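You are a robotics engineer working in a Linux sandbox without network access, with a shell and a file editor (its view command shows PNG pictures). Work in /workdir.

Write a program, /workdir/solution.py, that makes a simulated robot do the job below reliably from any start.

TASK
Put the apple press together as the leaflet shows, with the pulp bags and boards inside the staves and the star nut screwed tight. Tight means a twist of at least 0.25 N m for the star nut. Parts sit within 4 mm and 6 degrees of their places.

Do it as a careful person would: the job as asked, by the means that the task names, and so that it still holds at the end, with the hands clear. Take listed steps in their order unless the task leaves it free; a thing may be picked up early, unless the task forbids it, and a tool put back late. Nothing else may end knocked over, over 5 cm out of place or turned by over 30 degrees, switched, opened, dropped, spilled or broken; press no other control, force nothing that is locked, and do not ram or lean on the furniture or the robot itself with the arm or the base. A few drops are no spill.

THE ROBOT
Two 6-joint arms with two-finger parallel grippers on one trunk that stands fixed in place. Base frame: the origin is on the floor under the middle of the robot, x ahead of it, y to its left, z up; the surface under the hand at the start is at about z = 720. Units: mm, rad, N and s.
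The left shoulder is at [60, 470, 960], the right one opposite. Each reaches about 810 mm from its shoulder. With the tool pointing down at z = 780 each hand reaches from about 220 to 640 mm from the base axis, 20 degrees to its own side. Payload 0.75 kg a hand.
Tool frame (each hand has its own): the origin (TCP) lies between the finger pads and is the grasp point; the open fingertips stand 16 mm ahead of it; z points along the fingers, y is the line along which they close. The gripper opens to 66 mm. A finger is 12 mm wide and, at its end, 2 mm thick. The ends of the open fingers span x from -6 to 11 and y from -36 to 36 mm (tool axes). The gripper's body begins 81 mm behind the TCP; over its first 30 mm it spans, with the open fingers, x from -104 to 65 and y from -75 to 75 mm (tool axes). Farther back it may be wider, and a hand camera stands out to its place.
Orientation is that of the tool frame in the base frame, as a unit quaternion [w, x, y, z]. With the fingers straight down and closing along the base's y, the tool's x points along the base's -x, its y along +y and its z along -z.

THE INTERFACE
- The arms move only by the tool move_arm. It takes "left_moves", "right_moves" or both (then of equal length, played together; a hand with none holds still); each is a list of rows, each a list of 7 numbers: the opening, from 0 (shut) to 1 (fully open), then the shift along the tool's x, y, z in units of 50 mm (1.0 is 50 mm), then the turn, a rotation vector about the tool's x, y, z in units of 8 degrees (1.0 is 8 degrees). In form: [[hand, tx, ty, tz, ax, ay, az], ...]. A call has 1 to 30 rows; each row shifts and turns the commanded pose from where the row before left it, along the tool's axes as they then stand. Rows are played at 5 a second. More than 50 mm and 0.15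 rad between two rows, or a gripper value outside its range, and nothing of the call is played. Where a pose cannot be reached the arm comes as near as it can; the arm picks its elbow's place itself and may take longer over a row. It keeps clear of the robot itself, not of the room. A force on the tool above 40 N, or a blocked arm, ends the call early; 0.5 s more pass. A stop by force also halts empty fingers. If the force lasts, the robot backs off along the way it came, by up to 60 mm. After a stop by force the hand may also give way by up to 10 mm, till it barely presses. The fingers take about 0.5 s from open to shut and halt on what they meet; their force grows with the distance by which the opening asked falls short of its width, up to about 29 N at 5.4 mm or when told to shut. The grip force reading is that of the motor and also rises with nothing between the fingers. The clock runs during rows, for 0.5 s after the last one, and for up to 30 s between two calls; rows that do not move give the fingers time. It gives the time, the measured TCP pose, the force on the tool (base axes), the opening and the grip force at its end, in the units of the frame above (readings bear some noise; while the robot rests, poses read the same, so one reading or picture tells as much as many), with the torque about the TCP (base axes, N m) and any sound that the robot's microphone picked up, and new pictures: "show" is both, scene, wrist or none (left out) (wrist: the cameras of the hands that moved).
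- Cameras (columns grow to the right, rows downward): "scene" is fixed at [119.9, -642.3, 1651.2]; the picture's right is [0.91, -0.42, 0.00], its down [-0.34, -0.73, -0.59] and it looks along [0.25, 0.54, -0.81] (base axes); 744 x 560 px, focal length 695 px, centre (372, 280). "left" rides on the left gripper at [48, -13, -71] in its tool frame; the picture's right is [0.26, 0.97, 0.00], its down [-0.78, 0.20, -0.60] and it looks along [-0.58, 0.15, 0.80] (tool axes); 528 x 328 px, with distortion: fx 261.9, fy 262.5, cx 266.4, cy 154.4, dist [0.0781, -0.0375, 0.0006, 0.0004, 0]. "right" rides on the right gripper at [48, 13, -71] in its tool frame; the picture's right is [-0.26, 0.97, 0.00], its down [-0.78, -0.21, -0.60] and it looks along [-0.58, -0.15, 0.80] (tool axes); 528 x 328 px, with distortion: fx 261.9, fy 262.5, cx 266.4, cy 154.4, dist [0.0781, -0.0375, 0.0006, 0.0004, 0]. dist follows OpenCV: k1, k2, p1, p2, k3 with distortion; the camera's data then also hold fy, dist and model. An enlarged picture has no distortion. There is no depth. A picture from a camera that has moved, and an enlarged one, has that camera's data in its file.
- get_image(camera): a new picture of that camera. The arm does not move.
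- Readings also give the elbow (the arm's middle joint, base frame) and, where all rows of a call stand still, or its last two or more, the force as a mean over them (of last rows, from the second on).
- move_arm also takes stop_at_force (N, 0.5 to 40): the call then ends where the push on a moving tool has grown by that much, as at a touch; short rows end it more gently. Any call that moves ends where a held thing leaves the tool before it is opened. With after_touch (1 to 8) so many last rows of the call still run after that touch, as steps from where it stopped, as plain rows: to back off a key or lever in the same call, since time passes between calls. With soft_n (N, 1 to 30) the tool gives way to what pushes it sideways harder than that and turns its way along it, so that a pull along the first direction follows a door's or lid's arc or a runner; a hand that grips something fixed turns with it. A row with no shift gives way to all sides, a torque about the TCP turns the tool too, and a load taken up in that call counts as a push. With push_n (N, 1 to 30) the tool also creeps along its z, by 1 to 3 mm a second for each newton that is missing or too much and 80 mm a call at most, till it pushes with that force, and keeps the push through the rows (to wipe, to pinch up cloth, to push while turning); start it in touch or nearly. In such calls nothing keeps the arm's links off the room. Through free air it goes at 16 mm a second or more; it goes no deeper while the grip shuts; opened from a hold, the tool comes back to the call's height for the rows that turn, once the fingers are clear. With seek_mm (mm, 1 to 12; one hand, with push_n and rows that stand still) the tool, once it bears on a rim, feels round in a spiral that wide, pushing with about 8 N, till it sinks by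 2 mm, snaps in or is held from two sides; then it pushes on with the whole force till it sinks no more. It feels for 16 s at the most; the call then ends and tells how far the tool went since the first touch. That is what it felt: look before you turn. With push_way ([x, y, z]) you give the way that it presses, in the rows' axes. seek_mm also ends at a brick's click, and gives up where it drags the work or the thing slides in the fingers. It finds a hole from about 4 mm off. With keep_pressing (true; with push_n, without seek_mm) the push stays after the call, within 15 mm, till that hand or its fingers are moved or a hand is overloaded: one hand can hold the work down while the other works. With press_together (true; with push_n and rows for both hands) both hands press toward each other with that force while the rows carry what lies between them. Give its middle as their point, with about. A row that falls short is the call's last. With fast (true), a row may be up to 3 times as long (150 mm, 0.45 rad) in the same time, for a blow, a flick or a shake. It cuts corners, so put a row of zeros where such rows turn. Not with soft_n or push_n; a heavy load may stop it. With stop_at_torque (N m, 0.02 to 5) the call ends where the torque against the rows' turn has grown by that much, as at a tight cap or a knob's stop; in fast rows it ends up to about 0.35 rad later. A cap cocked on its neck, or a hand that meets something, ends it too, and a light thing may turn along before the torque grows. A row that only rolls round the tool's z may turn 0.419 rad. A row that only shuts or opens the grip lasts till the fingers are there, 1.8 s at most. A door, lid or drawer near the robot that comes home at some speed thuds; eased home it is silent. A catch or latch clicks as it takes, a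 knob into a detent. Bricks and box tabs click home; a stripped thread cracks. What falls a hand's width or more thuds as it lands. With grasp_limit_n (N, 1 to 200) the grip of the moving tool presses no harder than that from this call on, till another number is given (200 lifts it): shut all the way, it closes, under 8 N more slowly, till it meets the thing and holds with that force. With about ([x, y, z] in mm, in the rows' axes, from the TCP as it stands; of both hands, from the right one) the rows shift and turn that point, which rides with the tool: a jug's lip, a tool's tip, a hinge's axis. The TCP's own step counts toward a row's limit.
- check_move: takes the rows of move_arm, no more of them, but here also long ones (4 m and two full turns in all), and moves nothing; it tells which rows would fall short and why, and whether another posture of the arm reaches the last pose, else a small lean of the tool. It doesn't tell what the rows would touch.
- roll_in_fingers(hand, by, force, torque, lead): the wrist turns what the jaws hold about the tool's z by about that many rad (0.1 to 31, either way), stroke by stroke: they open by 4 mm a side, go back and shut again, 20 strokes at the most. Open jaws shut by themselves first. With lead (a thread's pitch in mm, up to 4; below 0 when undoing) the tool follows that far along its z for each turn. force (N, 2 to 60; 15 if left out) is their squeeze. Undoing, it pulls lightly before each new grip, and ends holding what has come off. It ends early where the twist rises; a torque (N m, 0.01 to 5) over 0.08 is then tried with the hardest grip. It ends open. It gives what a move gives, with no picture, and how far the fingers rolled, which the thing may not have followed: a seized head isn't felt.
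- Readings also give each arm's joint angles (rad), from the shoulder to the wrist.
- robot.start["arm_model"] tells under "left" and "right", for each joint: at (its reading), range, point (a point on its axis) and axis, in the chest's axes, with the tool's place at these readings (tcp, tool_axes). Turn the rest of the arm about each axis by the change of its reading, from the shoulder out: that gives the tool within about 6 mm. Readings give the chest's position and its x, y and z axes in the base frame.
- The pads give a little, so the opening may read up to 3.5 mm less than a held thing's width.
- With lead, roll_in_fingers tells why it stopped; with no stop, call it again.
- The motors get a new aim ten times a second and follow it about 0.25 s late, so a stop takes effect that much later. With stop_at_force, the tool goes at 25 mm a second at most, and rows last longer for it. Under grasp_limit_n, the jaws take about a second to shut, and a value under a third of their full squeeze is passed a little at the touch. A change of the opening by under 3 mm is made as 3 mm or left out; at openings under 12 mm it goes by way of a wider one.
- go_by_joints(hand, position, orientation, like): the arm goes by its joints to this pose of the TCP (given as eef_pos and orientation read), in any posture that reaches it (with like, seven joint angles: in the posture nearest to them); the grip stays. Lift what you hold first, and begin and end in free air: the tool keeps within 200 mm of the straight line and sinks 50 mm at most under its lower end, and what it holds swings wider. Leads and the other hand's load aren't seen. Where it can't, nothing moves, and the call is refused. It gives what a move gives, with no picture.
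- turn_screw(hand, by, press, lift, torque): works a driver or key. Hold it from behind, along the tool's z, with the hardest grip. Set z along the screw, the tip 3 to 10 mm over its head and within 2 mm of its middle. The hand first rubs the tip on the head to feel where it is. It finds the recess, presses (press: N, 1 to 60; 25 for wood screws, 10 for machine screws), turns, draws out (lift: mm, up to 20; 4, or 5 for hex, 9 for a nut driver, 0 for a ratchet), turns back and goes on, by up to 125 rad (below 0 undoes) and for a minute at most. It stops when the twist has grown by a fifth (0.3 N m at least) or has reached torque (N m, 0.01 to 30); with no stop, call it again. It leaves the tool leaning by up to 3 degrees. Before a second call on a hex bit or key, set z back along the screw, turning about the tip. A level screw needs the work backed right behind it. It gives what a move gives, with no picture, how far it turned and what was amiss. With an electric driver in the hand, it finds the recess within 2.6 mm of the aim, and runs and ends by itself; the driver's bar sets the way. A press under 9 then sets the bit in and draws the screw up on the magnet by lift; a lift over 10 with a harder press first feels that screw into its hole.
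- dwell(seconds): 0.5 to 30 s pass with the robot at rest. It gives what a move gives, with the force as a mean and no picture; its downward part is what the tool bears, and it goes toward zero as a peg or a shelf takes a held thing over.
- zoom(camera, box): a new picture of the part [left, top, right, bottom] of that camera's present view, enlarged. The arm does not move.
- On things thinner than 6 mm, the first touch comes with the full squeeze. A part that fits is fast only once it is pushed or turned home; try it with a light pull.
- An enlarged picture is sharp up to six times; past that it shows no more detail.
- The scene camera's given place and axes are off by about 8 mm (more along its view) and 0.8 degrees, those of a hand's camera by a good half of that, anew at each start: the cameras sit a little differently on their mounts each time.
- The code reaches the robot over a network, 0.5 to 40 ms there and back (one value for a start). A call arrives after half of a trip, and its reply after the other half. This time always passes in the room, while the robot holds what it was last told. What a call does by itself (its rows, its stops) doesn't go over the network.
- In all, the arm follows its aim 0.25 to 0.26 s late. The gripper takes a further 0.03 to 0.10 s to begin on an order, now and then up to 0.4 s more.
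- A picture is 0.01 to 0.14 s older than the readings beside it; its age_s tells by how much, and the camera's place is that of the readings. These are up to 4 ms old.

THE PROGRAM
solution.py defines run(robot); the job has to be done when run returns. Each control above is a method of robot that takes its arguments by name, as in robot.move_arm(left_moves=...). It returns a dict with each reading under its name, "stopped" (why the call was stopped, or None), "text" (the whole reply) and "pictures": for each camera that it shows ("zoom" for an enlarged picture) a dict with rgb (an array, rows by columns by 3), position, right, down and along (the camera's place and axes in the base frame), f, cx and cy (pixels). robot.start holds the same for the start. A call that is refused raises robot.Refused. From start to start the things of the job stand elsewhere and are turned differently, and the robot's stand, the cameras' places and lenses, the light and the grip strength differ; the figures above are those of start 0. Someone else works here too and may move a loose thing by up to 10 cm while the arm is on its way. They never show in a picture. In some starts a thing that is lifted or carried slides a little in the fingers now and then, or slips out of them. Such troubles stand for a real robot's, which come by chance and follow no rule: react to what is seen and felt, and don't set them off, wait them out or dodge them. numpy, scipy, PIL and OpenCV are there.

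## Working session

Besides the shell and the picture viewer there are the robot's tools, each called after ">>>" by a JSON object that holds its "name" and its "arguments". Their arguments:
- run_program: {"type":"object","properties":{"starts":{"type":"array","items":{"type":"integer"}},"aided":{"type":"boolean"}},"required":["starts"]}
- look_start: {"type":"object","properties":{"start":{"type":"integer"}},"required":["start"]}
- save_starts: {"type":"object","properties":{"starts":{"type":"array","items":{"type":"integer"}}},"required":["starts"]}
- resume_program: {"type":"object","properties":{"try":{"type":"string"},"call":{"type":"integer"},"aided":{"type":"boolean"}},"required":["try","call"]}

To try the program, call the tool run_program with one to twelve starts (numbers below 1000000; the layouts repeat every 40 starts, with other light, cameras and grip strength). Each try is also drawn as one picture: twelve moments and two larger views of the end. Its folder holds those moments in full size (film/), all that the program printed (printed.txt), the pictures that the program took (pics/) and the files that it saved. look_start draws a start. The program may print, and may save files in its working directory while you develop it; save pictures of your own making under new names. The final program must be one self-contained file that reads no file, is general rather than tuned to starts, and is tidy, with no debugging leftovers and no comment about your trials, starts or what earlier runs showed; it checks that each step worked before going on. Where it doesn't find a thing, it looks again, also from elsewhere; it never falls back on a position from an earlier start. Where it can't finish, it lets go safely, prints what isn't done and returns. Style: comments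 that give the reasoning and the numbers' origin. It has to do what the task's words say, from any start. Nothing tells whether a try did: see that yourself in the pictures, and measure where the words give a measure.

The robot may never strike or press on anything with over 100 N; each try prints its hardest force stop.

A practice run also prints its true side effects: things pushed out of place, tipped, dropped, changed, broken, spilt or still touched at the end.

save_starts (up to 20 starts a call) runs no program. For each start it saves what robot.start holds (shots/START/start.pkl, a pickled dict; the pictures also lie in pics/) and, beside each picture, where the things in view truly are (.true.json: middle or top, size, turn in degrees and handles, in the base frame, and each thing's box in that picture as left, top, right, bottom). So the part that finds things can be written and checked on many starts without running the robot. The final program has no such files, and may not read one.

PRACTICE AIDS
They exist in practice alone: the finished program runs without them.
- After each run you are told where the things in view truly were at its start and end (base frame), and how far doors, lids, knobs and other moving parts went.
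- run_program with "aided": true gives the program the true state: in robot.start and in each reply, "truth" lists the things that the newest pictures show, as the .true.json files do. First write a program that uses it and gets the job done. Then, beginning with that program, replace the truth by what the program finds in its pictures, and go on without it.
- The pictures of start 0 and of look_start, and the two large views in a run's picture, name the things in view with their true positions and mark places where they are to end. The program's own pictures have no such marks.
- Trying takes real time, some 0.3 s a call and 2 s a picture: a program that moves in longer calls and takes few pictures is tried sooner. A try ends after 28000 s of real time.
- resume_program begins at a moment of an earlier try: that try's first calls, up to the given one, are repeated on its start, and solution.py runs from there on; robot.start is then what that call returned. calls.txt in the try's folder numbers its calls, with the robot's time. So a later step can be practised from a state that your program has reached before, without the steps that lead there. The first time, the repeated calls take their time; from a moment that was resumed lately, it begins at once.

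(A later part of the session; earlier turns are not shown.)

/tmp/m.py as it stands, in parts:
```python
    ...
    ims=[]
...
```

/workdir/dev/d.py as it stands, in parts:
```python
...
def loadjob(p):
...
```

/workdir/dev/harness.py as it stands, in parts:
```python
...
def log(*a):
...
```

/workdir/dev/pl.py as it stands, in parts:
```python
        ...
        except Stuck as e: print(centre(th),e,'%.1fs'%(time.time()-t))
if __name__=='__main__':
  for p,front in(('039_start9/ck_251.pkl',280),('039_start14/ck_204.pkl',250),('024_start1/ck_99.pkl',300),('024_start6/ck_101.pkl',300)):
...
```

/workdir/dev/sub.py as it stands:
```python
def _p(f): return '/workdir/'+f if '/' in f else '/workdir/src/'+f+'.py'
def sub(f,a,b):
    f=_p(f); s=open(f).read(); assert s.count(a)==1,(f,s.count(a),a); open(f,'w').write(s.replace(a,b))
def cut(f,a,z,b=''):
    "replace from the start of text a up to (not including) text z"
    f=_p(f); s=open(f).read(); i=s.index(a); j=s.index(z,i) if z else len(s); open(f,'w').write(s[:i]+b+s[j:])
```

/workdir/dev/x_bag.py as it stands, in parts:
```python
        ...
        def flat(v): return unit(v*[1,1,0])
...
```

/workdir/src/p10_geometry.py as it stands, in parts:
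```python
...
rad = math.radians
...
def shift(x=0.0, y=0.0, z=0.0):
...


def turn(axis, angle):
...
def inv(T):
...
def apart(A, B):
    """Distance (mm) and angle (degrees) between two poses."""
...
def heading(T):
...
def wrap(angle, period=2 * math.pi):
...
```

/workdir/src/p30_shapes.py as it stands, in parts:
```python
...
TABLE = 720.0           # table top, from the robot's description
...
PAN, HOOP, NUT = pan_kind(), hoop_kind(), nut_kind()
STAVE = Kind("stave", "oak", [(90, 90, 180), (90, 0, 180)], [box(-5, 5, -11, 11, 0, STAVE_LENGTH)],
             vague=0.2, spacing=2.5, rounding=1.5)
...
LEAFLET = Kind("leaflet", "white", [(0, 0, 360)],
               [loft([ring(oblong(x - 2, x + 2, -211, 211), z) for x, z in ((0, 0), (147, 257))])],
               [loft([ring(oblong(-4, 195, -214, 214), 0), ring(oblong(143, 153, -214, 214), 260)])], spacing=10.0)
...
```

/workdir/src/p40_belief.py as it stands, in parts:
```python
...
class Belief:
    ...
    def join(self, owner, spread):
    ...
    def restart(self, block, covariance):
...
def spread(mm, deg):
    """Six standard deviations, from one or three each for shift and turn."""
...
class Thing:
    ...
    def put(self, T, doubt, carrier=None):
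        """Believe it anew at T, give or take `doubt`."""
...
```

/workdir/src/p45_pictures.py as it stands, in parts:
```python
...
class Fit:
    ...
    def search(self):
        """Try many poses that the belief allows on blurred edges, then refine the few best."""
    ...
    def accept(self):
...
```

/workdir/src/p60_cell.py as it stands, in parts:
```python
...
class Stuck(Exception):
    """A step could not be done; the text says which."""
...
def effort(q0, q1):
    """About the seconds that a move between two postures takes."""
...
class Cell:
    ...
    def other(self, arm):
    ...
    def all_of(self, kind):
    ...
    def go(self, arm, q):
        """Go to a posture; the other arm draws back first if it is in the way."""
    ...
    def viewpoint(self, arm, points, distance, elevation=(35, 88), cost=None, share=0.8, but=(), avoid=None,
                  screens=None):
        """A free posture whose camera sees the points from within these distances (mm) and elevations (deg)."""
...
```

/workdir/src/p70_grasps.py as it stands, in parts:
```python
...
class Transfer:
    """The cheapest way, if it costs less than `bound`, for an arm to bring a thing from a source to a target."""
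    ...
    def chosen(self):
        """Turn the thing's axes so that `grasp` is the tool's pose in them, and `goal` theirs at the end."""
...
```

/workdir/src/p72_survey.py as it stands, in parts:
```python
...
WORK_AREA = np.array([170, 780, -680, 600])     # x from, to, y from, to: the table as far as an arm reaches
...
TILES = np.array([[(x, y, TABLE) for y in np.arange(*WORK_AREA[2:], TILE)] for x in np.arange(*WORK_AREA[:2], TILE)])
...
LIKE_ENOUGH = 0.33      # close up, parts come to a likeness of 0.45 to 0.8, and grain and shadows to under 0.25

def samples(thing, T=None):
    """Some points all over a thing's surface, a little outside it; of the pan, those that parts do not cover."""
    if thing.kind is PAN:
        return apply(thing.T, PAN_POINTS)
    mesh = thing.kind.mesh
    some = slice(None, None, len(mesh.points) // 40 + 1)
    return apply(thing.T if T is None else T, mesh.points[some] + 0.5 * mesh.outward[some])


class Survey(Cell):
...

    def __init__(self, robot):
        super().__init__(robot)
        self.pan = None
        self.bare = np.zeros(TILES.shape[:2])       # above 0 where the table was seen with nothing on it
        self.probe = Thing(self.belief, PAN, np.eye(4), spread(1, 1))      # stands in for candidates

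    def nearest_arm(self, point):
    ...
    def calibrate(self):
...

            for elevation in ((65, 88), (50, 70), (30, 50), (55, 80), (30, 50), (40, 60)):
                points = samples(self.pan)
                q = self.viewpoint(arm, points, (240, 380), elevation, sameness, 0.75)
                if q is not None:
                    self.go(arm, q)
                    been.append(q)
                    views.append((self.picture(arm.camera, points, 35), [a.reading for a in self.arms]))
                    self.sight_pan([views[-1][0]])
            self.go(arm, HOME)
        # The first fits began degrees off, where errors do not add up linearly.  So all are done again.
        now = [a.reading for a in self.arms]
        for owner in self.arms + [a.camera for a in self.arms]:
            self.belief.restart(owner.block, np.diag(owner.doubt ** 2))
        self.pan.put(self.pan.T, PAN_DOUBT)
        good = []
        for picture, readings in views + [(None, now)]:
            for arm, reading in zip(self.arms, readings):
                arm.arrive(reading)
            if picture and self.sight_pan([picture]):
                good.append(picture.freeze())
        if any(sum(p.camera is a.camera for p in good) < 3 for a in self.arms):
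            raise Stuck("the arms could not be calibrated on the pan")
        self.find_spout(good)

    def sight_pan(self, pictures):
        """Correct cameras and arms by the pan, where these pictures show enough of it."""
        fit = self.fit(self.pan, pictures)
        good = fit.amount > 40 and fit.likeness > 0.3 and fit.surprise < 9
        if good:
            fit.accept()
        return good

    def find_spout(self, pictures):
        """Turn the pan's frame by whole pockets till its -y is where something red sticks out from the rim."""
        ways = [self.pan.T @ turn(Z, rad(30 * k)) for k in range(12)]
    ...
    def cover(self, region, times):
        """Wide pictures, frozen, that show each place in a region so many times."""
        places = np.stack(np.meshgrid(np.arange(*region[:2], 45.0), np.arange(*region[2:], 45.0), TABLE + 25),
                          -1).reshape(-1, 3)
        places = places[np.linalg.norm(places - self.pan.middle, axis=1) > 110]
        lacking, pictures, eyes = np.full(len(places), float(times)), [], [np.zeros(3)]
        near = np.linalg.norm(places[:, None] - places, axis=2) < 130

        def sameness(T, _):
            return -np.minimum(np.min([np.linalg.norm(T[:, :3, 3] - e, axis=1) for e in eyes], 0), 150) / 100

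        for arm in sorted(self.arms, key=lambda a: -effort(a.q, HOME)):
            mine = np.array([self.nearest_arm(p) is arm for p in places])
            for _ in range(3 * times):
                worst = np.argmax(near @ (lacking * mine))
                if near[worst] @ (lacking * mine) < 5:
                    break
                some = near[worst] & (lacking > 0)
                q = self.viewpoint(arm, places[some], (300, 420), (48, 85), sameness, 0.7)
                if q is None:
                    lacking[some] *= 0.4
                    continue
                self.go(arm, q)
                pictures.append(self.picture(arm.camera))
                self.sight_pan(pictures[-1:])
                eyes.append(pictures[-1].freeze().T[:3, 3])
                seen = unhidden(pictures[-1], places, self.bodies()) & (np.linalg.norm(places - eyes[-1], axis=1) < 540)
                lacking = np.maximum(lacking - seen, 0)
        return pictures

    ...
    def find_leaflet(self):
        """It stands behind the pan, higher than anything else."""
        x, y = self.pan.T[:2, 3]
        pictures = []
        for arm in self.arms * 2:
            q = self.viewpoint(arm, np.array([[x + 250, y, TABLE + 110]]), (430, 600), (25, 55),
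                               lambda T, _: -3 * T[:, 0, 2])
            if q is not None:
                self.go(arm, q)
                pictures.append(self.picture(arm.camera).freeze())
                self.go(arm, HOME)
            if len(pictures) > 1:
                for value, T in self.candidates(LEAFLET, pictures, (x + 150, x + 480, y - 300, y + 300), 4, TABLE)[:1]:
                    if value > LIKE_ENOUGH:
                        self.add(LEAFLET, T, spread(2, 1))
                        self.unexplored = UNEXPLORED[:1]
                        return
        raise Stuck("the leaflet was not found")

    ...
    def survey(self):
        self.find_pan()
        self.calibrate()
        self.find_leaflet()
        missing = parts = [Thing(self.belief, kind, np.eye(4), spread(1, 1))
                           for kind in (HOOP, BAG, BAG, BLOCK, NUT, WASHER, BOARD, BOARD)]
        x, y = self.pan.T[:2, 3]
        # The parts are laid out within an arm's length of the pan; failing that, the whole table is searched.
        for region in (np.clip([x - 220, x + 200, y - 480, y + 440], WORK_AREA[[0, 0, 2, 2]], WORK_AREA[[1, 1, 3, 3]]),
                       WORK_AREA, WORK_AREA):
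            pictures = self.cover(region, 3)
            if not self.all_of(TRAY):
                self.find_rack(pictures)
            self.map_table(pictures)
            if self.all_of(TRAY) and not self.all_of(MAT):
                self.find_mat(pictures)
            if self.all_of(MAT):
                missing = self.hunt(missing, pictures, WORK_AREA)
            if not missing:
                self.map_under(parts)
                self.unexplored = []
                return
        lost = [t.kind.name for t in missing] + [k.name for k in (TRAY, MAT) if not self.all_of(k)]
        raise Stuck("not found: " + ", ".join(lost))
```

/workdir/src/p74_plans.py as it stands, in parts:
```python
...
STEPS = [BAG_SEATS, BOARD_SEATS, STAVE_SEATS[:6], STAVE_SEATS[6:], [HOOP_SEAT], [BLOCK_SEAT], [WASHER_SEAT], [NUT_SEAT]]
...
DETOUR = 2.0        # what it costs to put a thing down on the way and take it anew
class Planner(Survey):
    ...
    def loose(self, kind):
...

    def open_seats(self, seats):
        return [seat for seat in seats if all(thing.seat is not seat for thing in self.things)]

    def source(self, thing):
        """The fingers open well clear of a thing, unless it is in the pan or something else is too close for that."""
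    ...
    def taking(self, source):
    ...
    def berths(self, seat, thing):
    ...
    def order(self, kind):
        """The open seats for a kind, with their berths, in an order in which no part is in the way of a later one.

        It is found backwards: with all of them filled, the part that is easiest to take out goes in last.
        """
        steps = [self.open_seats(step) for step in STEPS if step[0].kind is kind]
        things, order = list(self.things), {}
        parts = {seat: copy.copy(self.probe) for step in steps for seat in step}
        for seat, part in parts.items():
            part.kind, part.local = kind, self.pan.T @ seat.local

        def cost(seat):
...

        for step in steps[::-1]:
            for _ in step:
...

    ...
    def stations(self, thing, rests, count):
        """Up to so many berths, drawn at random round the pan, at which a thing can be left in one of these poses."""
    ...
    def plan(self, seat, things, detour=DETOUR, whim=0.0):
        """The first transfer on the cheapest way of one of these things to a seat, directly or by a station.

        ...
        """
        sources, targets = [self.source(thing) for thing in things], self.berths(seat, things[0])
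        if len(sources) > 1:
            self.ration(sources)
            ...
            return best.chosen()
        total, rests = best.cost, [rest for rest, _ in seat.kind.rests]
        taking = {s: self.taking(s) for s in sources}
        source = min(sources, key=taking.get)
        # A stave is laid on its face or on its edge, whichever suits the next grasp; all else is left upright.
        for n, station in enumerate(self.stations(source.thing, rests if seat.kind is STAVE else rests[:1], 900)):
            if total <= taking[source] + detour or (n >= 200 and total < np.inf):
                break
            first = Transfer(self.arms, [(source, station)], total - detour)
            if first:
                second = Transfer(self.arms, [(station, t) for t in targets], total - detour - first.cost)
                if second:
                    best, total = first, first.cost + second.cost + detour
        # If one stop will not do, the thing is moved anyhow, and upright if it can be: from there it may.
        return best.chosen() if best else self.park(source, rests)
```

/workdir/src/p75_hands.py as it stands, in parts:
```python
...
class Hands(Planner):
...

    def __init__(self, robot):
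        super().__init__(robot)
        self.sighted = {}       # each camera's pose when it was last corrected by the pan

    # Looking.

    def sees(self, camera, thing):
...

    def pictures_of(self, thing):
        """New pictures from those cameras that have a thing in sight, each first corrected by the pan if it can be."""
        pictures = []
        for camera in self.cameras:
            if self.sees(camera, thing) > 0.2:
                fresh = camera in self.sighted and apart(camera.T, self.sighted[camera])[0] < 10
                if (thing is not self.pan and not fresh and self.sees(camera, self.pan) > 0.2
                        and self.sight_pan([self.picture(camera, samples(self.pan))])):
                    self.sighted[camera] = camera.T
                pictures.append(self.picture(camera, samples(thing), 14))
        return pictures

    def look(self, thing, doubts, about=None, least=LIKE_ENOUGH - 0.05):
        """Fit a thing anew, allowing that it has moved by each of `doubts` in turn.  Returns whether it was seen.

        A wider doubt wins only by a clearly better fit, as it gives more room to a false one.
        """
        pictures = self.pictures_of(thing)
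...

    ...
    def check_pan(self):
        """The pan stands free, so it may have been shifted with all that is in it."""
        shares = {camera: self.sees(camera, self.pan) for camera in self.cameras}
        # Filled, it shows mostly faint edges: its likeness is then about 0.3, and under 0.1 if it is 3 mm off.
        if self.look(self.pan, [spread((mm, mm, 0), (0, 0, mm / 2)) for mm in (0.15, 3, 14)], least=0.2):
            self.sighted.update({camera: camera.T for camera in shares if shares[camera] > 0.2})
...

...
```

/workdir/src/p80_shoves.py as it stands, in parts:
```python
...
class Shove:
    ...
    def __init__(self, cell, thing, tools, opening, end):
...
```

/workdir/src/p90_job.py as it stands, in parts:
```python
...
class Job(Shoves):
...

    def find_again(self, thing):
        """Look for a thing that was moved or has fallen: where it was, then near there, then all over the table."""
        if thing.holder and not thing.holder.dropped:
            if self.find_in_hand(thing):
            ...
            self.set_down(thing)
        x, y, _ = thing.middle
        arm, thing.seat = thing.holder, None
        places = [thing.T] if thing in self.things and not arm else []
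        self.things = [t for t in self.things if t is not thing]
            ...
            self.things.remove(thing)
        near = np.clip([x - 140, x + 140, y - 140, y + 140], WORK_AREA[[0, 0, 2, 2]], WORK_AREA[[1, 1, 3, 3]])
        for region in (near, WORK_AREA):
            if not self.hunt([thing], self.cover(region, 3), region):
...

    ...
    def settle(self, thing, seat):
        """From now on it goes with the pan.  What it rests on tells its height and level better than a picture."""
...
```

```bash
cd /workdir; cat dev/harness.py; cat src/p50_arm.py
```

```text
# ---- dev harness: call counter, log, overlays, checkpoints
import pickle,time,traceback,os,io,sys
np.set_printoptions(precision=2,suppress=True,linewidth=220)
class Counted:
    def __init__(s,r): s.r=r; s.n=0; s.start=r.start; s.Refused=r.Refused; s.truth=r.start.get('truth'); s.last=r.start
    def __getattr__(s,k):
        f=getattr(s.r,k)
        def g(**kw):
            s.n+=1; r=f(**kw); s.last=r
            if r.get('truth'): s.truth=r['truth']
            if r.get('stopped'): log('STOP',k,r['stopped'])
            return r
        return g
ROB=None; T0=time.time()
def log(*a):
    with open('log.txt','a') as f: print('%4d %5.0f'%(ROB.n if ROB else 0,(ROB.last.get('t') or 0) if ROB else 0),*['%.2f'%x if isinstance(x,float) else x for x in a],file=f)
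def _statics():
    d={k:v for k,v in globals().items() if isinstance(v,(type,Kind,Mesh))}
    for k,v in list(d.items()):
        if isinstance(v,Kind): d[k+'.mesh']=v.mesh
    for k in('UNEXPLORED','FINGERS','PALM','LIMBS'):
        for i,v in enumerate(globals()[k]): d[f'{k}{i}']=v
    for i,v in enumerate([s for st in STEPS for s in st]): d[f'SEAT{i}']=v
    d['robot']=ROB; return d
def checkpoint(obj,tag):
    ids={id(v):k for k,v in _statics().items()}
    class P(pickle.Pickler):
        def persistent_id(s,o): return ids.get(id(o))
    for a in obj.arms: a.reply={k:v for k,v in a.reply.items() if k!='pictures'}
    later,obj.later=getattr(obj,'later',{}),{}
    with open(f'ck_{ROB.n}.pkl','wb') as f: P(f).dump(obj)
    obj.later=later
    log('CHECKPOINT',tag)
def vec(arm,k): return np.array(arm.reply[arm.name+"_"+k])
def restore(path):
    d=_statics()
    class U(pickle.Unpickler):
        def persistent_load(s,k): return d[k]
    ROB.n=int(path.rsplit('_',1)[1][:-4]); return U(open(path,'rb')).load()
def overlay(p,items):
    im=p.rgb.copy()
    for o,col in items:
        for u in o.uv: cv2.circle(im,tuple(int(round(x*16)) for x in u),12,col,-1,cv2.LINE_AA,4)
    return im
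_fit=Cell.fit; FITS=[0]
def _logfit(self,thing,pictures):
    f=_fit(self,thing,pictures); FITS[0]+=1; os.makedirs('dbg',exist_ok=True); d=difference(f.T,thing.T)
    log('  fit',FITS[0],thing.kind.name,''.join(p.camera.name[0] for p in pictures),'like %.2f score %.2f col %.2f n %.0f surp %.1f'%(f.likeness,f.score,f.colour,f.amount,f.surprise),'moved',d[:3],np.degrees(d[3:]))
    for p,o in zip(pictures,f.outlines(f.delta)):
        cv2.imwrite('dbg/%04d_%03d_%s_%s.jpg'%(ROB.n,FITS[0],thing.kind.name.split()[0],p.camera.name[0]),overlay(p,[(o,(0,255,0))])[...,::-1])
    return f
Cell.fit=_logfit
def begin(robot):
    global ROB; ROB=Counted(robot); return ROB
def describe(c):
    for t in c.things:
        if t.kind is not STAVE: log(t.kind.name,centre(t),'z',t.T[2,3],'lean',lean(t.T),'yaw',math.degrees(heading(t.T)))
    for a in c.arms: log(a.name,'off',np.degrees(a.errors[:6]),'base',a.errors[24:],'cast',a.camera.cast)
def logged(cls,name,fmt):
    f=getattr(cls,name)
    def g(self,*a,**k):
        r=f(self,*a,**k); log(name,*fmt(self,r,*a,**k)); return r
    setattr(cls,name,g)
logged(Survey,'candidates',lambda s,r,kind,*a:(kind.name,' | '.join('%.2f (%.0f,%.0f) l%.0f'%(v,*apply(T,kind.mesh.middle)[:2],lean(T)) for v,T in r[:5])))
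logged(Survey,'confirm',lambda s,r,things:([t.kind.name for t in things],'false:',[t.kind.name for t in r]))
_cover=Survey.cover
def _savecover(self,*a):
    r=_cover(self,*a); os.makedirs('dbg',exist_ok=True); log('cover',len(r))
    for i,p in enumerate(r): cv2.imwrite('dbg/%04d_cover%02d.jpg'%(ROB.n,i),p.rgb[...,::-1])
    return r
Survey.cover=_savecover
def centre(t): return t.middle


# -------------------------------------------------------------------- arms

COUNT = 2 * math.pi / 4096      # the joints' readings come in these steps
# How far the links may truly stand from the readings: for good (rad), by their weight (rad per N m),
# changing as the arm moves (rad), and all together (mm).  These make up the "some millimetres and
# 2 to 6 degrees" of the robot's description.
OFFSET_DOUBT = np.radians([1.2, 1.0, 1.0, 3.0, 2.2, 3.0])
SAG_DOUBT = np.radians([0, 0.03, 0.04, 0.35, 0.25, 0])
PLAY_DOUBT = np.array([0.7, 0.8, 0.9, 1.5, 1.5, 1.5]) * 1e-3
BASE_DOUBT = np.array([3.5, 3.5, 3.0])
# How far a joint stops short of its command (rad), measured by moving each way in free air: friction,
# the friction that comes with the load (per N m), and the give under the load (per N m).
FRICTION = np.array([2.0, 4.0, 8.0, 4.0, 4.0, 2.0]) * 1e-3
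LOAD_FRICTION = np.array([0, 1.25, 0, 0, 0, 0]) * 1e-3
DROOP = np.array([0, 2.5, 1.8, 9.0, 9.0, 0]) * 1e-3
ROW_MM, ROW_RAD = 50.0, rad(8)      # the units of a row


class Interrupted(Exception):
    """A move of this arm was ended early by the robot."""

    def __init__(self, arm, why):
        super().__init__(why)
        self.arm = arm


def read_joints(reply, name):
    return np.round(np.delete(reply[name + "_joint angles"], 2) / COUNT) * COUNT


def eased(length):
    """Fractions of a way of `length` full rows, one for each row, starting and ending slowly."""
    n = 1
    while True:
        k = np.arange(n)
        steps = np.minimum(1, np.minimum((k + 1) / 2.5, (n - k) / 3.5))
        if steps.sum() >= length:
            return np.cumsum(steps) / steps.sum()
        n += 1


class Arm:
    """One arm: where it truly is, and how to bring it to a true pose in spite of its soft joints."""

    def __init__(self, robot, belief, name, both):
        self.robot, self.belief, self.name, self.both = robot, belief, name, both
        self.sign = 1 if name == "right" else -1
        self.errors = np.zeros(27)          # offset, sag, play and rounding of each joint; shift of the whole arm
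        self.doubt = np.r_[OFFSET_DOUBT, SAG_DOUBT, PLAY_DOUBT, [0.3 * COUNT] * 6, BASE_DOUBT]
        self.block = belief.join(self, self.doubt)
        self.reading = self.aim = self.goal = read_joints(robot.start, name)
        self.command = forward(self.sign, self.aim)
        self.width, self.opening = robot.start[name + "_width"], FULL_OPENING
        self.reply, self.cached = robot.start, None
        self.load, self.gripped = None, 0.0     # what it holds, and the opening read on taking that
        self.way = np.zeros(6)              # -1 to 1: which way each joint last went
        self.trim = np.zeros((2, 6))        # what the lag was lately seen to be beyond the above, each way
        self.camera = Camera(belief, name, robot.start["pictures"][name], self)

    # Where it is.

    def correct(self, d):
        self.errors = self.errors + d
        self.cached = None

    def bend(self, q):
        """True joint angles less their readings, near the posture q."""
        offset, sag, play = self.errors[:18].reshape(3, 6)
        return offset + sag * weight_torques(self.sign, q) + play

    def frames_at(self, q):
        return [shift(*self.errors[24:]) @ F for F in link_frames(self.sign, q)]

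    def tool_at(self, q):
        return shift(*self.errors[24:]) @ forward(self.sign, q)

    def joints_for(self, T):
        return inverse(self.sign, shift(*-self.errors[24:]) @ T)

    def state(self):
        if self.cached is None:
            q = self.reading + self.bend(self.reading) + self.errors[18:24]
            self.cached = q, self.tool_at(q)
        return self.cached

    @property
    def q(self):
        return self.state()[0]

    @property
    def tool(self):
        return self.state()[1]

    T = tool        # as the carrier of a thing

    def twist(self):
        """How the tool's motion about the base origin depends on the errors."""
        J = joint_twists(self.sign, self.q)
        A = np.zeros((6, len(self.belief.P)))
        A[:, self.block] = np.hstack([J, J * weight_torques(self.sign, self.reading), J, J, np.eye(6, 3)])
        return A

    def arrive(self, reading):
        """Take new joint readings; what was learnt of play and rounding fades with the way gone."""
        travel = np.abs(reading - self.reading)
        keep = np.r_[np.ones(12), np.exp(-(travel + 0.1 * travel.sum()) / 0.5), [travel.sum() < 1e-9] * 6, 1, 1, 1]
        self.belief.fade(self.block, keep, self.doubt)
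        self.errors = self.errors * keep
        self.reading, self.cached = reading, None

    def solids(self, q=None, opening=None):
        return arm_solids(self.frames_at(self.q if q is None else q), self.width if opening is None else opening)

    def with_load(self, q):
        """The solids of the arm in the posture q, and of what it holds."""
        return self.solids(q) + (self.load.solids(self.tool_at(q) @ self.load.local) if self.load else [])

    # How it is moved.

    def lag(self, q, way):
        load = weight_torques(self.sign, q)
        usual = way * (FRICTION + LOAD_FRICTION * np.abs(load)) - DROOP * load
        return usual + self.trim[0] * (1 - way) / 2 + self.trim[1] * (1 + way) / 2

    def take(self, reply):
        """Both arms are read from each reply, as one that is left at rest creeps by some millimetres."""
        self.reply = reply
        for arm in self.both:
            arm.width = reply[arm.name + "_width"]
            arm.arrive(read_joints(reply, arm.name))

    def anchor(self):
        """Rows count from the commanded pose, which no reading tells; go_by_joints sets it outright."""
        self.way = np.zeros(6)
        self.trim -= self.trim.mean(0)      # what both ways share is the command's drift, which ends here
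        self.aim = self.reading + self.lag(self.reading, self.way)
        T = self.command = forward(self.sign, self.aim)
        x, y, z, w = Rotation.from_matrix(T[:3, :3]).as_quat().tolist()
        self.take(self.robot.go_by_joints(hand=self.name, position=T[:3, 3].tolist(), orientation=[w, x, y, z],
                                          like=np.insert(self.aim, 2, 0).tolist()))
        self.goal = self.reading

    def rows_to(self, aim):
        """Rows that take the command to these joint angles.  They count to three decimals only."""
        mm, deg = apart(self.command, forward(self.sign, aim))
        if mm > 48 or deg > 8.3:
            return self.rows_to((self.aim + aim) / 2) + self.rows_to(aim)
        step = inv(self.command) @ forward(self.sign, aim)
        row = np.round(np.r_[step[:3, 3] / ROW_MM, rotvec(step) / ROW_RAD], 3)
        self.aim, self.command = aim, moved(self.command, row * np.repeat([ROW_MM, ROW_RAD], 3))
        return [[self.opening / FULL_OPENING] + row.tolist()]

    def rows_through(self, path):
        """Rows for true joint angles, one set a row; each command leads by the joint's expected lag."""
        rows = []
        for q in path:
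            goal = q - self.bend(q)
            self.way = np.clip(self.way + (goal - self.goal) / 1e-3, -1, 1)
            self.goal = goal
            rows += self.rows_to(goal + self.lag(goal, self.way))
        return rows

    def send(self, rows, **options):
        for k in range(0, len(rows), 30):
            self.take(self.robot.move_arm(**{self.name + "_moves": rows[k:k + 30]}, **options))
            if self.reply["stopped"]:
                why = self.reply["stopped"]
                self.anchor()
                raise Interrupted(self, why)

    def follow(self, path, gain=0.5, **options):
        """Go through true joint angles.  That share (`gain`) of the lag left over is allowed for from then on."""
        gone = np.ptp([self.goal + self.bend(self.goal)] + list(path), axis=0) > 4e-3
        self.send(self.rows_through(path), **options)
        miss = np.clip(self.goal - self.reading, -0.012, 0.012) * gone
        for side, way in zip(self.trim, (-1, 1)):
            side += gain * miss * np.where(self.way * way > 0, 1, 0.3)

    def leg(self, q0, q1, speed=1.0):
        """Joint angles, a row apart, straight from q0 to q1."""
        frames = forward(self.sign, np.linspace(q0, q1, 7))
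        steps = np.array([apart(a, b) for a, b in zip(frames, frames[1:])]).max(0) * 6
        length = max(steps[0] / 44, steps[1] / 7.8, np.abs(q1 - q0).max() / 0.16)
        return list(q0 + eased(length / speed)[:, None] * (q1 - q0))

    def through(self, postures):
        return [q for a, b in zip(postures, postures[1:]) for q in self.leg(a, b, 0.8 if self.load else 1.0)]

    def line(self, A, B, speed=1.0):
        """Joint angles, a row apart, that take the tool straight from pose A to pose B."""
        mm, deg = apart(A, B)
        d = difference(B, A)
        return list(self.joints_for(np.array([nudged(A, d * s) for s in eased(max(mm / 44, deg / 7.8) / speed)])))

    def glide(self, *poses, speed=0.5, **options):
        """Take the tool straight through these poses."""
        poses = [self.tool_at(self.goal + self.bend(self.goal))] + list(poses)
        self.follow([q for A, B in zip(poses, poses[1:]) for q in self.line(A, B, speed)], **options)

    def home_in(self, T, onward):
        """Come to pose T once more, every joint from the side that leads on to the pose `onward`.

        A joint that turns back stands still for a while and then slips, so all first draw back together.
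        """
        q = self.joints_for(T)
        ahead = self.joints_for(onward) - q
        back = np.where(ahead < 0, 1, -1) * np.maximum(np.abs(ahead) * 8 / apart(T, onward)[0], 5e-3)
        self.follow([q + share * back for share in (1, 1, 0.55, 0.2, 0, 0)])

    def nudge(self, *shifts, **options):
        """Shift the command by each of these from where it is now (base axes).  In touch, its lead is a push."""
        T = forward(self.sign, self.aim)
        self.send([row for s in shifts for row in self.rows_to(inverse(self.sign, pose(s) @ T))], **options)
        self.goal = self.reading

    @property
    def lead(self):
        """How far (mm) the command lies below the one that would hold the tool where it is in free air."""
        free = self.reading + self.lag(self.reading, self.way)
        return forward(self.sign, free)[2, 3] - forward(self.sign, self.aim)[2, 3]

    def set_opening(self, mm):
        self.opening = min(mm, FULL_OPENING)
        self.send(self.rows_to(self.aim))

    def pinch(self, width):
        """Shut the fingers.  Returns whether they hold something that wide (they give, so it reads a little less)."""
        self.opening = 0
        self.send(self.rows_to(self.aim) * 3)
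        return -5 < self.width - width < 3

    @property
    def torque(self):
        """N m about the vertical against a clockwise turn of the tool, with the joints' friction."""
        return self.reply[self.name + "_wrist_torque"][2]

    @property
    def dropped(self):
        return self.load is not None and self.width < self.gripped - 5
```

```bash
cd /workdir; cat dev/feas3.py; cat src/p10_geometry.py; nproc; free -g
```

```text
# feasibility of all seats for the known pans (+ extra mm farther out)
exec(open('/workdir/dev/d.py').read())
import json
extra=float(sys.argv[1]); only=[int(a) for a in sys.argv[2:]]
c=loadck('/workdir/runs/043_start18/ck_101.pkl'); c.later={}
for a in c.arms: a.errors[:]=0; a.cached=None
pan=c.pan; leaf=c.all_of(LEAFLET)[0]; L=leaf.local.copy(); P0=pan.T.copy()
pans={}
for n in range(20):
    tp=[t for t in json.load(open(f'/workdir/shots/{n}/pics/000_scene.true.json'))['things'] if 'pan' in t['name']]
    if tp: pans[n]=shift(*tp[0]['centre'][:2],720)@turn(Z,rad(tp[0]['yaw']))@shift(0,11)
far=lambda T:min(np.linalg.norm((T[:3,3]-shoulder(s))[:2]) for s in(1,-1))
for n in sorted(pans,key=lambda n:-far(pans[n])):
    if only and n not in only: continue
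    pan.local=shift(extra)@pans[n]; leaf.local=shift(*(pan.T-P0)[:2,3])@L; c.things=[pan,leaf]; out=[]
    for kind in dict.fromkeys(st[0].kind for st in STEPS):
        r=[]
        for seat,B in c.order(kind).items():
            p=copy.copy(c.probe); p.kind,p.local,p.seat=kind,pan.T@seat.local,seat
            r.append(Transfer(c.arms,[(Held(p,GRASPS[kind]),b) for b in B]).cost); c.things.append(p)
        out.append(kind.name[:3]+' '+' '.join('%.1f'%v for v in (sorted(r)[-3:])))
    print(n,pan.T[:2,3].round(),'%.0f'%math.degrees(heading(pan.T)),'d%.0f'%far(pan.T),' | '.join(out),flush=True)
import copy
import math
from functools import cached_property
from itertools import product
import numpy as np
import cv2
from scipy import ndimage
from scipy.optimize import linear_sum_assignment
from scipy.spatial import ConvexHull
from scipy.spatial.transform import Rotation

# ---------------------------------------------------------------- geometry
# A pose is a 4 x 4 matrix, in mm.  Angles are in rad unless a name says deg.

X, Y, Z = np.eye(3)
rad = math.radians


def unit(v):
    return np.asarray(v, float) / np.linalg.norm(v)


def rot(v):
    """Rotation matrix of a rotation vector."""
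    x, y, z = (float(c) for c in v)
    a = math.sqrt(x * x + y * y + z * z)
    if a < 1e-12:
        return np.eye(3)
    k = np.array([[0, -z, y], [z, 0, -x], [-y, x, 0]]) / a
    return np.eye(3) + math.sin(a) * k + (1 - math.cos(a)) * k @ k


def rotvec(R):
    return Rotation.from_matrix(R[:3, :3]).as_rotvec()


def pose(p=(0, 0, 0), R=None):
    T = np.eye(4)
    T[:3, 3] = p
    if R is not None:
        T[:3, :3] = R
    return T


def shift(x=0.0, y=0.0, z=0.0):
    return pose((x, y, z))


def turn(axis, angle):
    return pose(R=rot(axis * angle))


def inv(T):
    return pose(-T[:3, :3].T @ T[:3, 3], T[:3, :3].T)


def apply(T, points):
    return np.asarray(points, float) @ T[:3, :3].T + T[:3, 3]


def nudged(T, d):
    """T shifted by d[:3] and turned by d[3:] about its own origin, in the outer axes."""
    return pose(T[:3, 3] + d[:3], rot(d[3:]) @ T[:3, :3])


def difference(A, B):
    """The six numbers that nudge B onto A."""
    return np.r_[A[:3, 3] - B[:3, 3], rotvec(A[:3, :3] @ B[:3, :3].T)]


def apart(A, B):
    """Distance (mm) and angle (degrees) between two poses."""
    d = difference(A, B)
    return np.linalg.norm(d[:3]), math.degrees(np.linalg.norm(d[3:]))


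def heading(T):
    return math.atan2(T[1, 0], T[0, 0])


def lean(T):
    """Degrees between a pose's z axis and the vertical."""
    return math.degrees(math.acos(np.clip(T[2, 2], -1, 1)))


def wrap(angle, period=2 * math.pi):
    return (angle + period / 2) % period - period / 2


def skew(v):
    return np.array([[0, -v[2], v[1]], [v[2], 0, -v[0]], [-v[1], v[0], 0]])


def adjoint(T):
    """Takes a small motion (shift, turn) in a pose's own axes to the same motion about the outer origin."""
    R = T[:3, :3]
    return np.block([[R, skew(T[:3, 3]) @ R], [np.zeros((3, 3)), R]])


def moved(T, d):
    """T after the small motion d (shift, turn) in its own axes."""
    return T @ pose(d[:3], rot(d[3:6]))
2
               total        used        free      shared  buff/cache   available
Mem:               3           0           3           0           0           3
Swap:              0           0           0
```

```bash
cd /workdir; cp -r src /tmp/src_066; python - <<'E'
exec(open('/workdir/dev/sub.py').read())
# --- 1: the scene camera is sighted in the survey, and used only once it has been
sub('p72_survey','''        self.bare = np.zeros(TILES.shape[:2])       # above 0 where the table was seen with nothing on it
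''','''        self.sighted = {}                           # each camera's pose when it was last corrected by the pan
        self.bare = np.zeros(TILES.shape[:2])       # above 0 where the table was seen with nothing on it
''')
sub('p72_survey','self.sight_pan([views[-1][0]])','self.sight_pan(views[-1][0])')
sub('p72_survey','if picture and self.sight_pan([picture]):','if picture and self.sight_pan(picture):')
sub('p72_survey','self.sight_pan(pictures[-1:])','self.sight_pan(pictures[-1])')
sub('p72_survey','''        self.find_spout(good)

    def sight_pan(self, pictures):
        """Correct cameras and arms by the pan, where these pictures show enough of it."""
        fit = self.fit(self.pan, pictures)
        good = fit.amount > 40 and fit.likeness > 0.3 and fit.surprise < 9
        if good:
            fit.accept()
        return good
''','''        self.find_spout(good)
        self.sight_pan(self.picture(self.scene, samples(self.pan), 45))

    def sight_pan(self, picture):
        """Correct a camera and its arm by the pan.  Returns whether the picture shows enough of it."""
        fit = self.fit(self.pan, [picture])
        good = fit.amount > 40 and fit.likeness > 0.3 and fit.surprise < 9
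        if good:
            fit.accept()
            self.sighted[picture.camera] = picture.T
        return good
''')
cut('p75_hands','''    def __init__(self, robot):
        super().__init__(robot)
        self.sighted''','    # Looking.')
cut('p75_hands','    def pictures_of(self, thing):','    def look(self','''    def pictures_of(self, thing):
        """New pictures from those cameras that have a thing in sight, each first corrected by the pan if it can be.

        One that has never been is left out: it may be so far off that it takes one thing's edges for another's.
        """
        pictures = []
        for camera in self.cameras:
            if self.sees(camera, thing) > 0.2:
                due = camera not in self.sighted or (thing is not self.pan
                                                     and apart(camera.T, self.sighted[camera])[0] > 10)
                if due and self.sees(camera, self.pan) > 0.2:
                    self.sight_pan(self.picture(camera, samples(self.pan)))
                if camera in self.sighted:
                    pictures.append(self.picture(camera, samples(thing), 14))
        return pictures

''')
sub('p75_hands','''        shares = {camera: self.sees(camera, self.pan) for camera in self.cameras}
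''','''        shares = {camera: self.sees(camera, self.pan) for camera in self.sighted}
''')
sub('p75_hands','for mm in (0.15, 3, 14)], least=0.2)','for mm in (0.15, 3)], least=0.2)')
sub('p90_job','''    def find_again(self, thing):
        """Look for a thing that was moved or has fallen: where it was, then near there, then all over the table."""
''','''    def find_pan_again(self):
        """With a free hand's camera: where it was, and then wherever it seems to be.  It still stands flat."""
        before, arm = self.pan.T, min(self.arms, key=lambda a: (bool(a.load), a is not self.nearest_arm(self.pan.middle)))
        for distance in ((260, 380), (330, 450), (330, 450)):
            q = self.viewpoint(arm, samples(self.pan), distance, (40, 85), lambda _, q: -2 * effort(arm.q, q), 0.7)
            if q is None:
                continue
            self.go(arm, q)
            picture = self.picture(arm.camera, samples(self.pan), 110)
            for T in [before] + search(PAN, [picture], around(self.pan.middle, 130), TABLE, 4):
                # It looks the same every 30 degrees, and is taken to have turned by the least of these.
                T = shift(*(T - before)[:2, 3]) @ before @ turn(Z, wrap(heading(T) - heading(before), rad(30)))
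                self.pan.put(T, spread((5, 5, 0.1), (0.03, 0.03, 4)))
                if self.sight_pan(picture):
                    # If the pan had not moved, it was the scene camera that was off.
                    self.belief.restart(self.scene.block, np.diag(self.scene.doubt ** 2))
                    self.sighted.pop(self.scene, None)
                    return
            self.pan.put(before, spread((5, 5, 0.1), (0.03, 0.03, 4)))
        raise Stuck("the pan was lost")

    def find_again(self, thing):
        """Look for a thing that was moved or has fallen: where it was, then near there, then all over the table."""
        if thing is self.pan:
            return self.find_pan_again()
''')
sub('p90_job','''        x, y, _ = thing.middle
        arm, thing.seat = thing.holder, None
''','''        near, arm, thing.seat = around(thing.middle, 140), thing.holder, None
''')
sub('p90_job','''        near = np.clip([x - 140, x + 140, y - 140, y + 140], WORK_AREA[[0, 0, 2, 2]], WORK_AREA[[1, 1, 3, 3]])
''','')
sub('p72_survey','''def samples(thing, T=None):''','''def around(point, *reach):
    """The part of the work area within so many mm of a point: one number, or one for each of its four bounds."""
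    bounds = point[[0, 0, 1, 1]] + np.multiply(reach, [-1, 1, -1, 1])
    return np.clip(bounds, WORK_AREA[[0, 0, 2, 2]], WORK_AREA[[1, 1, 3, 3]])


def samples(thing, T=None):''')
cut('p72_survey','''        x, y = self.pan.T[:2, 3]
        # The parts are laid''','''            pictures = self.cover(region, 3)''','''        # The parts are laid out within an arm's length of the pan; failing that, the whole table is searched.
        for region in (around(self.pan.middle, 220, 200, 480, 440), WORK_AREA, WORK_AREA):
''')
E
grep -n "sight_pan\|sighted" src/*.py dev/*.py | grep -v "^dev/x\|^dev/t_" ; cat dev/m.py | head -80
```

```text
src/p72_survey.py:36:        self.sighted = {}                           # each camera's pose when it was last corrected by the pan
src/p72_survey.py:86:                    self.sight_pan(views[-1][0])
src/p72_survey.py:97:            if picture and self.sight_pan(picture):
src/p72_survey.py:102:        self.sight_pan(self.picture(self.scene, samples(self.pan), 45))
src/p72_survey.py:104:    def sight_pan(self, picture):
src/p72_survey.py:110:            self.sighted[picture.camera] = picture.T
src/p72_survey.py:158:                self.sight_pan(pictures[-1])
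src/p75_hands.py:48:                due = camera not in self.sighted or (thing is not self.pan
src/p75_hands.py:49:                                                     and apart(camera.T, self.sighted[camera])[0] > 10)
src/p75_hands.py:51:                    self.sight_pan(self.picture(camera, samples(self.pan)))
src/p75_hands.py:52:                if camera in self.sighted:
src/p75_hands.py:88:        shares = {camera: self.sees(camera, self.pan) for camera in self.sighted}
src/p75_hands.py:91:            self.sighted.update({camera: camera.T for camera in shares if shares[camera] > 0.2})
src/p90_job.py:60:                if self.sight_pan(picture):
src/p90_job.py:63:                    self.sighted.pop(self.scene, None)
dev/h_job.py:35:    for k,v in dict(later={},sighted={},tight=False,cameras=[c.scene]+[a.camera for a in c.arms]).items(): c.__dict__.setdefault(k,v)
# usage: python dev/m.py START  -> runs solution.py on the mock in /tmp/mock
import sys,os,shutil; n=int(sys.argv[1]); wd=f'/tmp/mock{n}'; shutil.rmtree(wd,ignore_errors=True); os.makedirs(wd); os.chdir(wd)
exec(compile(open('/workdir/solution.py').read(),'/workdir/solution.py','exec')); exec(open('/workdir/dev/mock.py').read())
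COL.update(beech=(190,150,108),cream=(215,195,160))
K={k.name:k for k in list(globals().values()) if isinstance(k,Kind)}; lay=[]
for k,T in pickle.load(open(f'/workdir/dev/lay/{n}.pkl','rb')): lay.append((K[k],T))
P=[T for k,T in lay if k is PAN][0]; R=[T for k,T in lay if k is TRAY][0]
lay+=[(Kind('pan','red',[],[box(-4,4,-112,-92,22,32)]),P),(Kind('mat','beech',[],[box(-60,250,-135,135,-9,0)]),R)]
run(Mock(n,lay))
```

```bash
cd /workdir; python - <<'E'
import glob,re,collections,numpy as np
for f in sorted(glob.glob('runs/066_start*/log.txt')):
    stage='survey'; D=collections.defaultdict(list)
    for l in open(f):
        m=re.search(r'CHECKPOINT (\D+)',l)
        if m: stage=m.group(1).strip()
        m=re.search(r'fit \d+ pan (\w+) like ([-\d.]+)',l)
        if m: D[stage,'s' if m.group(1)=='s' else 'h' if len(m.group(1))==1 else 'm'].append(float(m.group(2)))
    print(f[9:17],' '.join('%s/%s %.2f-%.2f(%d)'%(k[0][:4],k[1],np.percentile(v,10),np.median(v),len(v)) for k,v in D.items() if k[1]!='m' and k[0] in('surveyed','bag','stave','hoop','washer')))
E
for n in 0 1 3 5 6 7 12 14 15 18; do ls runs/066_start$n/ck_* | sed 's/.*ck_//; s/.pkl//' | sort -n | head -1; done | tr '\n' ' '
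```

```text
start0/l surv/s 0.70-0.70(1) surv/h 0.62-0.63(4) bag/h 0.65-0.69(5) stav/s 0.69-0.71(4) stav/h 0.58-0.62(10) hoop/h 0.65-0.65(1) wash/s 0.61-0.61(1)
start1/l surv/s 0.64-0.64(1) surv/h 0.60-0.63(5) bag/h 0.00-0.58(10) stav/s 0.66-0.67(3) stav/h 0.45-0.61(13)
start12/ surv/h 0.63-0.68(3) bag/s 0.60-0.60(1) bag/h 0.67-0.68(3) stav/s 0.62-0.65(7) stav/h 0.56-0.62(21) hoop/h 0.60-0.60(1) wash/s 0.54-0.54(1)
start14/ surv/s 0.77-0.77(1) surv/h 0.62-0.64(4) bag/h 0.67-0.71(4)
start15/ surv/s 0.64-0.64(1) surv/h 0.58-0.59(4) bag/h 0.00-0.30(8) stav/h 0.00-0.57(22) stav/s 0.58-0.64(3) hoop/h 0.16-0.44(5) hoop/s 0.64-0.64(1) wash/s 0.60-0.60(1) wash/h 0.54-0.54(1)
start18/ surv/s 0.66-0.66(1) surv/h 0.65-0.67(4) bag/h 0.50-0.68(3) stav/h 0.54-0.58(2) stav/s 0.66-0.66(1)
start3/l surv/h 0.61-0.65(6) bag/h 0.21-0.49(17) bag/s 0.67-0.67(1)
start5/l surv/s 0.62-0.62(1) surv/h 0.58-0.60(3) bag/h 0.00-0.00(8) stav/h 0.54-0.60(12) stav/s 0.63-0.65(3)
start6/l surv/h 0.44-0.61(8) surv/s 0.03-0.04(3) bag/h 0.05-0.24(12) bag/s 0.30-0.58(5)
start7/l surv/h 0.62-0.63(5) bag/h 0.46-0.61(6) stav/h 0.49-0.63(17) stav/s 0.67-0.67(1) hoop/h 0.57-0.57(1) wash/s 0.59-0.61(3) wash/h 0.34-0.48(9)
101 98 158 90 100 101 94 98 96 95 
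```

```bash
cd /workdir; python - <<'E'
import glob,re,collections,numpy as np
for f in sorted(glob.glob('runs/066_start*/log.txt')):
    stage='survey'; D=collections.defaultdict(list)
    for l in open(f):
        m=re.search(r'CHECKPOINT (\D+)',l)
        if m: stage=m.group(1).strip()
        m=re.search(r'fit \d+ pan (\w\w+) like ([-\d.]+)',l)
        if m: D[stage].append(float(m.group(2)))
    print(f[9:17],' '.join('%s %.2f-%.2f(%d)'%(k[:4],min(v),np.median(v),len(v)) for k,v in D.items()))
E
grep -h "fit [0-9]* pan [lr] like 0.[0-3]" runs/066_start{15,3,7}/log.txt | cut -c1-110 | awk '$8>0.0' | head -30
```

```text
start0/l surv 0.64-0.64(1) bag 0.63-0.65(2) boar 0.66-0.66(2) stav 0.64-0.65(8) hoop 0.61-0.61(1) bloc 0.64-0.64(1)
start1/l surv 0.65-0.65(1) bag 0.58-0.61(2) boar 0.62-0.63(4) stav 0.59-0.64(8) hoop 0.58-0.58(1) bloc 0.58-0.58(1) wash 0.56-0.56(1)
start12/ bag 0.65-0.68(3) boar 0.59-0.60(2) stav 0.58-0.62(12) bloc 0.59-0.59(1)
start14/ surv 0.64-0.64(1) bag 0.63-0.64(3) boar 0.63-0.63(1)
start15/ surv 0.64-0.64(1) bag 0.59-0.61(2) boar 0.59-0.60(4) stav 0.49-0.60(10)
start18/ surv 0.63-0.63(1) bag 0.62-0.64(4) boar 0.64-0.65(3) stav 0.62-0.67(4)
start3/l surv 0.63-0.63(1) bag 0.63-0.65(2)
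start5/l surv 0.64-0.64(1) bag 0.65-0.65(2) boar 0.63-0.64(2) stav 0.64-0.66(9) hoop 0.64-0.64(1) wash 0.62-0.62(1)
start6/l surv 0.09-0.12(3) bag 0.02-0.25(68)
start7/l surv 0.61-0.61(1) bag 0.63-0.64(3) boar 0.62-0.66(5) stav 0.59-0.63(9) bloc 0.59-0.59(1)
  60     0   fit 35 pan l like 0.23 score 0.76 col 0.40 n 146 surp 0.8 moved [ 0.19 -0.23 -0.  ] [ 0.    0.   
  62     0   fit 36 pan l like 0.21 score 0.75 col 0.56 n 145 surp 0.7 moved [ 0.09 -0.23 -0.  ] [-0.    0.   
 721     0   fit 225 pan l like 0.35 score 0.75 col 0.86 n 100 surp 0.8 moved [-0. -0. -0.] [ 0. -0.  0.]
 771     0   fit 242 pan r like 0.39 score 0.71 col 0.76 n 234 surp 0.3 moved [0.   0.01 0.  ] [-0.  0.  0.]
  56     0   fit 32 pan l like 0.34 score 0.80 col 0.73 n 143 surp 0.7 moved [ 0.09 -0.18 -0.  ] [-0.    0.   
  58     0   fit 33 pan l like 0.38 score 0.81 col 0.56 n 369 surp 2.5 moved [ 1.22 -0.42  0.  ] [ 0.    0.   
  98     0   fit 70 pan l like 0.36 score 0.82 col 0.61 n 171 surp 0.6 moved [-0.06 -0.   -0.  ] [-0.    0.   
 144     0   fit 95 pan l like 0.36 score 0.81 col 0.66 n 369 surp 0.6 moved [ 0.03 -0.03 -0.  ] [ 0. -0. -0.]
 154     0   fit 100 pan l like 0.03 score 0.79 col 0.21 n 30 surp 0.8 moved [ 0.04 -0.04 -0.  ] [ 0. -0. -0.]
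 226     0   fit 124 pan r like 0.35 score 0.82 col 0.58 n 210 surp 0.6 moved [ 0.01  0.   -0.  ] [0. 0. 0.]
  58     0   fit 34 pan r like 0.37 score 0.77 col 0.83 n 44 surp 0.5 moved [-0.05  0.08 -0.  ] [ 0.    0.   -
 357     0   fit 156 pan l like 0.38 score 0.82 col 0.91 n 149 surp 0.9 moved [-0.01  0.   -0.  ] [-0.  0. -0.
 373     0   fit 164 pan r like 0.39 score 0.74 col 0.88 n 231 surp 0.7 moved [0.01 0.   0.  ] [-0. -0.  0.]
```

```bash
cd /workdir; python - <<'E'
exec(open('/workdir/dev/sub.py').read())
sub('p75_hands','''        # Filled, it shows mostly faint edges: its likeness is then about 0.3, and under 0.1 if it is 3 mm off.
''','')
sub('p75_hands','for mm in (0.15, 3)], least=0.2)','for mm in (0.15, 3)])')
cut('p90_job','    def find_pan_again(self):','    def find_again(self','''    def find_pan_again(self):
        """Look for it with a free hand's camera.  It still stands flat, with all that is in it."""
        before, arm = self.pan.T, self.nearest_arm(self.pan.middle)
        arm = self.other(arm) if arm.load else arm

        def likeness(T):
            # It looks the same every 30 degrees, and is taken to have turned by the least of these.
            self.pan.put(shift(*(T - before)[:2, 3]) @ before @ turn(Z, wrap(heading(inv(before) @ T), rad(30))),
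                         spread((5, 5, 0.1), (0.03, 0.03, 4)))
            return self.fit(self.pan, [picture]).likeness

        for _ in range(3):
            q = self.viewpoint(arm, samples(self.pan), (300, 450), (40, 85), lambda _, q: -2 * effort(arm.q, q), 0.7)
            if q is not None:
                self.go(arm, q)
                picture = self.picture(arm.camera, samples(self.pan), 110)
                best = max([before] + search(PAN, [picture], around(before[:3, 3], 130), TABLE, 4), key=likeness)
                if likeness(best) > LIKE_ENOUGH and self.sight_pan(picture):
                    if apart(self.pan.T, before)[0] < 4:        # then it was the scene camera that was off
                        self.belief.restart(self.scene.block, np.diag(self.scene.doubt ** 2))
                        self.sighted.pop(self.scene, None)
                    return
                likeness(before)
        raise Stuck("the pan was lost")

''')
# --- 2: plans
sub('p74_plans','''        parts = {seat: copy.copy(self.probe) for step in steps for seat in step}
        for seat, part in parts.items():
            part.kind, part.local = kind, self.pan.T @ seat.local
''','''        parts = {seat: self.stand_in(kind, self.pan.T @ seat.local) for step in steps for seat in step}
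''')
sub('p74_plans','''    def open_seats(self, seats):''','''    def stand_in(self, kind, T):
        part = copy.copy(self.probe)
        part.kind, part.local = kind, T
        return part

    def open_seats(self, seats):''')
cut('p74_plans','        sources, targets = [self.source(thing) for thing in things], self.berths','        if len(sources) > 1:','''        part = things[0] if len(things) == 1 else self.stand_in(seat.kind, np.eye(4))     # all others stay obstacles
        sources, targets = [self.source(thing) for thing in things], self.berths(seat, part)
''')
cut('p74_plans','        total, rests = best.cost,',None,'''        total, rests = best.cost, [rest for rest, _ in seat.kind.rests]
        easiest = min(sources, key=self.taking)
        least = self.taking(easiest) + detour
        # A stave is laid on its face or on its edge, whichever suits the next grasp; all else is left upright.
        for n, station in enumerate(self.stations(part, rests if seat.kind is STAVE else rests[:1], 900)):
            if total <= least or (n >= 200 and total < np.inf):
                break
            second = Transfer(self.arms, [(station, t) for t in targets], total - least)
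            first = second and Transfer(self.arms, [(s, station) for s in sources], total - detour - second.cost)
            if first:
                best, total = first, first.cost + second.cost + detour
        # If one stop will not do, the thing is moved anyhow, and upright if it can be: from there it may.
        return best.chosen() if best else self.park(easiest, rests)
''')
E
cat > dev/plansim.py <<'E'
# planner only: python dev/plansim.py CK [dx dy dyaw] ; counts the stops for each seat
exec(open('/workdir/dev/d.py').read())
def sim(ck,dx=0,dy=0,da=0,kinds=None):
    c=loadjob(ck); t0=time.time(); out=[]
    if dx or dy or da:
        c.pan.local=shift(dx,dy)@c.pan.local@turn(Z,rad(da)); l=c.all_of(LEAFLET)[0]; l.local=shift(dx,dy)@l.local
    parked=[0]; pk=c.park
    def park(*a): parked[0]+=1; return pk(*a)
    c.park=park
    for kind in dict.fromkeys(st[0].kind for st in STEPS):
        c.later=c.order(kind); r=[]
        for seat in list(c.later):
            del c.later[seat]; things=c.loose(kind); n=0; p0=parked[0]
            if kinds and kind not in kinds: c.settle(things[0],seat); things[0].put(c.pan.T@seat.local,spread(1,1),c.pan); continue
            try:
                while n<5:
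                    t=c.plan(seat,things,DETOUR*3**min(n,3)); th=t.source.thing; th.put(t.goal,spread(1,1)); things=[th]
                    if t.target.seat: break
                    n+=1
                r.append('%d%s'%(n,'P'*(parked[0]-p0))+('(%.0f)'%t.cost if t.cost>4 else ''))
            except Stuck: r.append('X'); th=things[0]
            th.put(c.pan.T@seat.local,spread(1,1),c.pan); th.seat=seat
        if r: out.append(kind.name[:3]+' '+' '.join(r))
    print(ck,(dx,dy,da),c.pan.T[:2,3].round(),'%.0f'%math.degrees(heading(c.pan.T)),'|',' | '.join(out),'| %.0fs'%(time.time()-t0),flush=True)
if __name__=='__main__' and len(sys.argv)>1: sim(sys.argv[1],*[float(a) for a in sys.argv[2:5]],kinds=[globals()[k] for k in sys.argv[5:]])
E
(python dev/plansim.py 066_start18/ck_95.pkl 0 0 0 STAVE; python dev/plansim.py 066_start1/ck_98.pkl 0 0 0 STAVE) & python dev/plansim.py 066_start6/ck_100.pkl 0 0 0 STAVE; wait
```

```text
066_start6/ck_100.pkl (0.0, 0.0, 0.0) [523.  64.] 109 | sta 0 0 0 0 0 0 0 1 1(5) 0 0 0 | 11s
066_start18/ck_95.pkl (0.0, 0.0, 0.0) [545. -34.] -85 | sta 1 0 1 0 5PPPPP 0 0 0 0 1 0 0 | 101s
066_start1/ck_98.pkl (0.0, 0.0, 0.0) [534.   1.] -87 | sta 0 1 0 1 0 0 0 0 0 0 0 0 | 15s
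```

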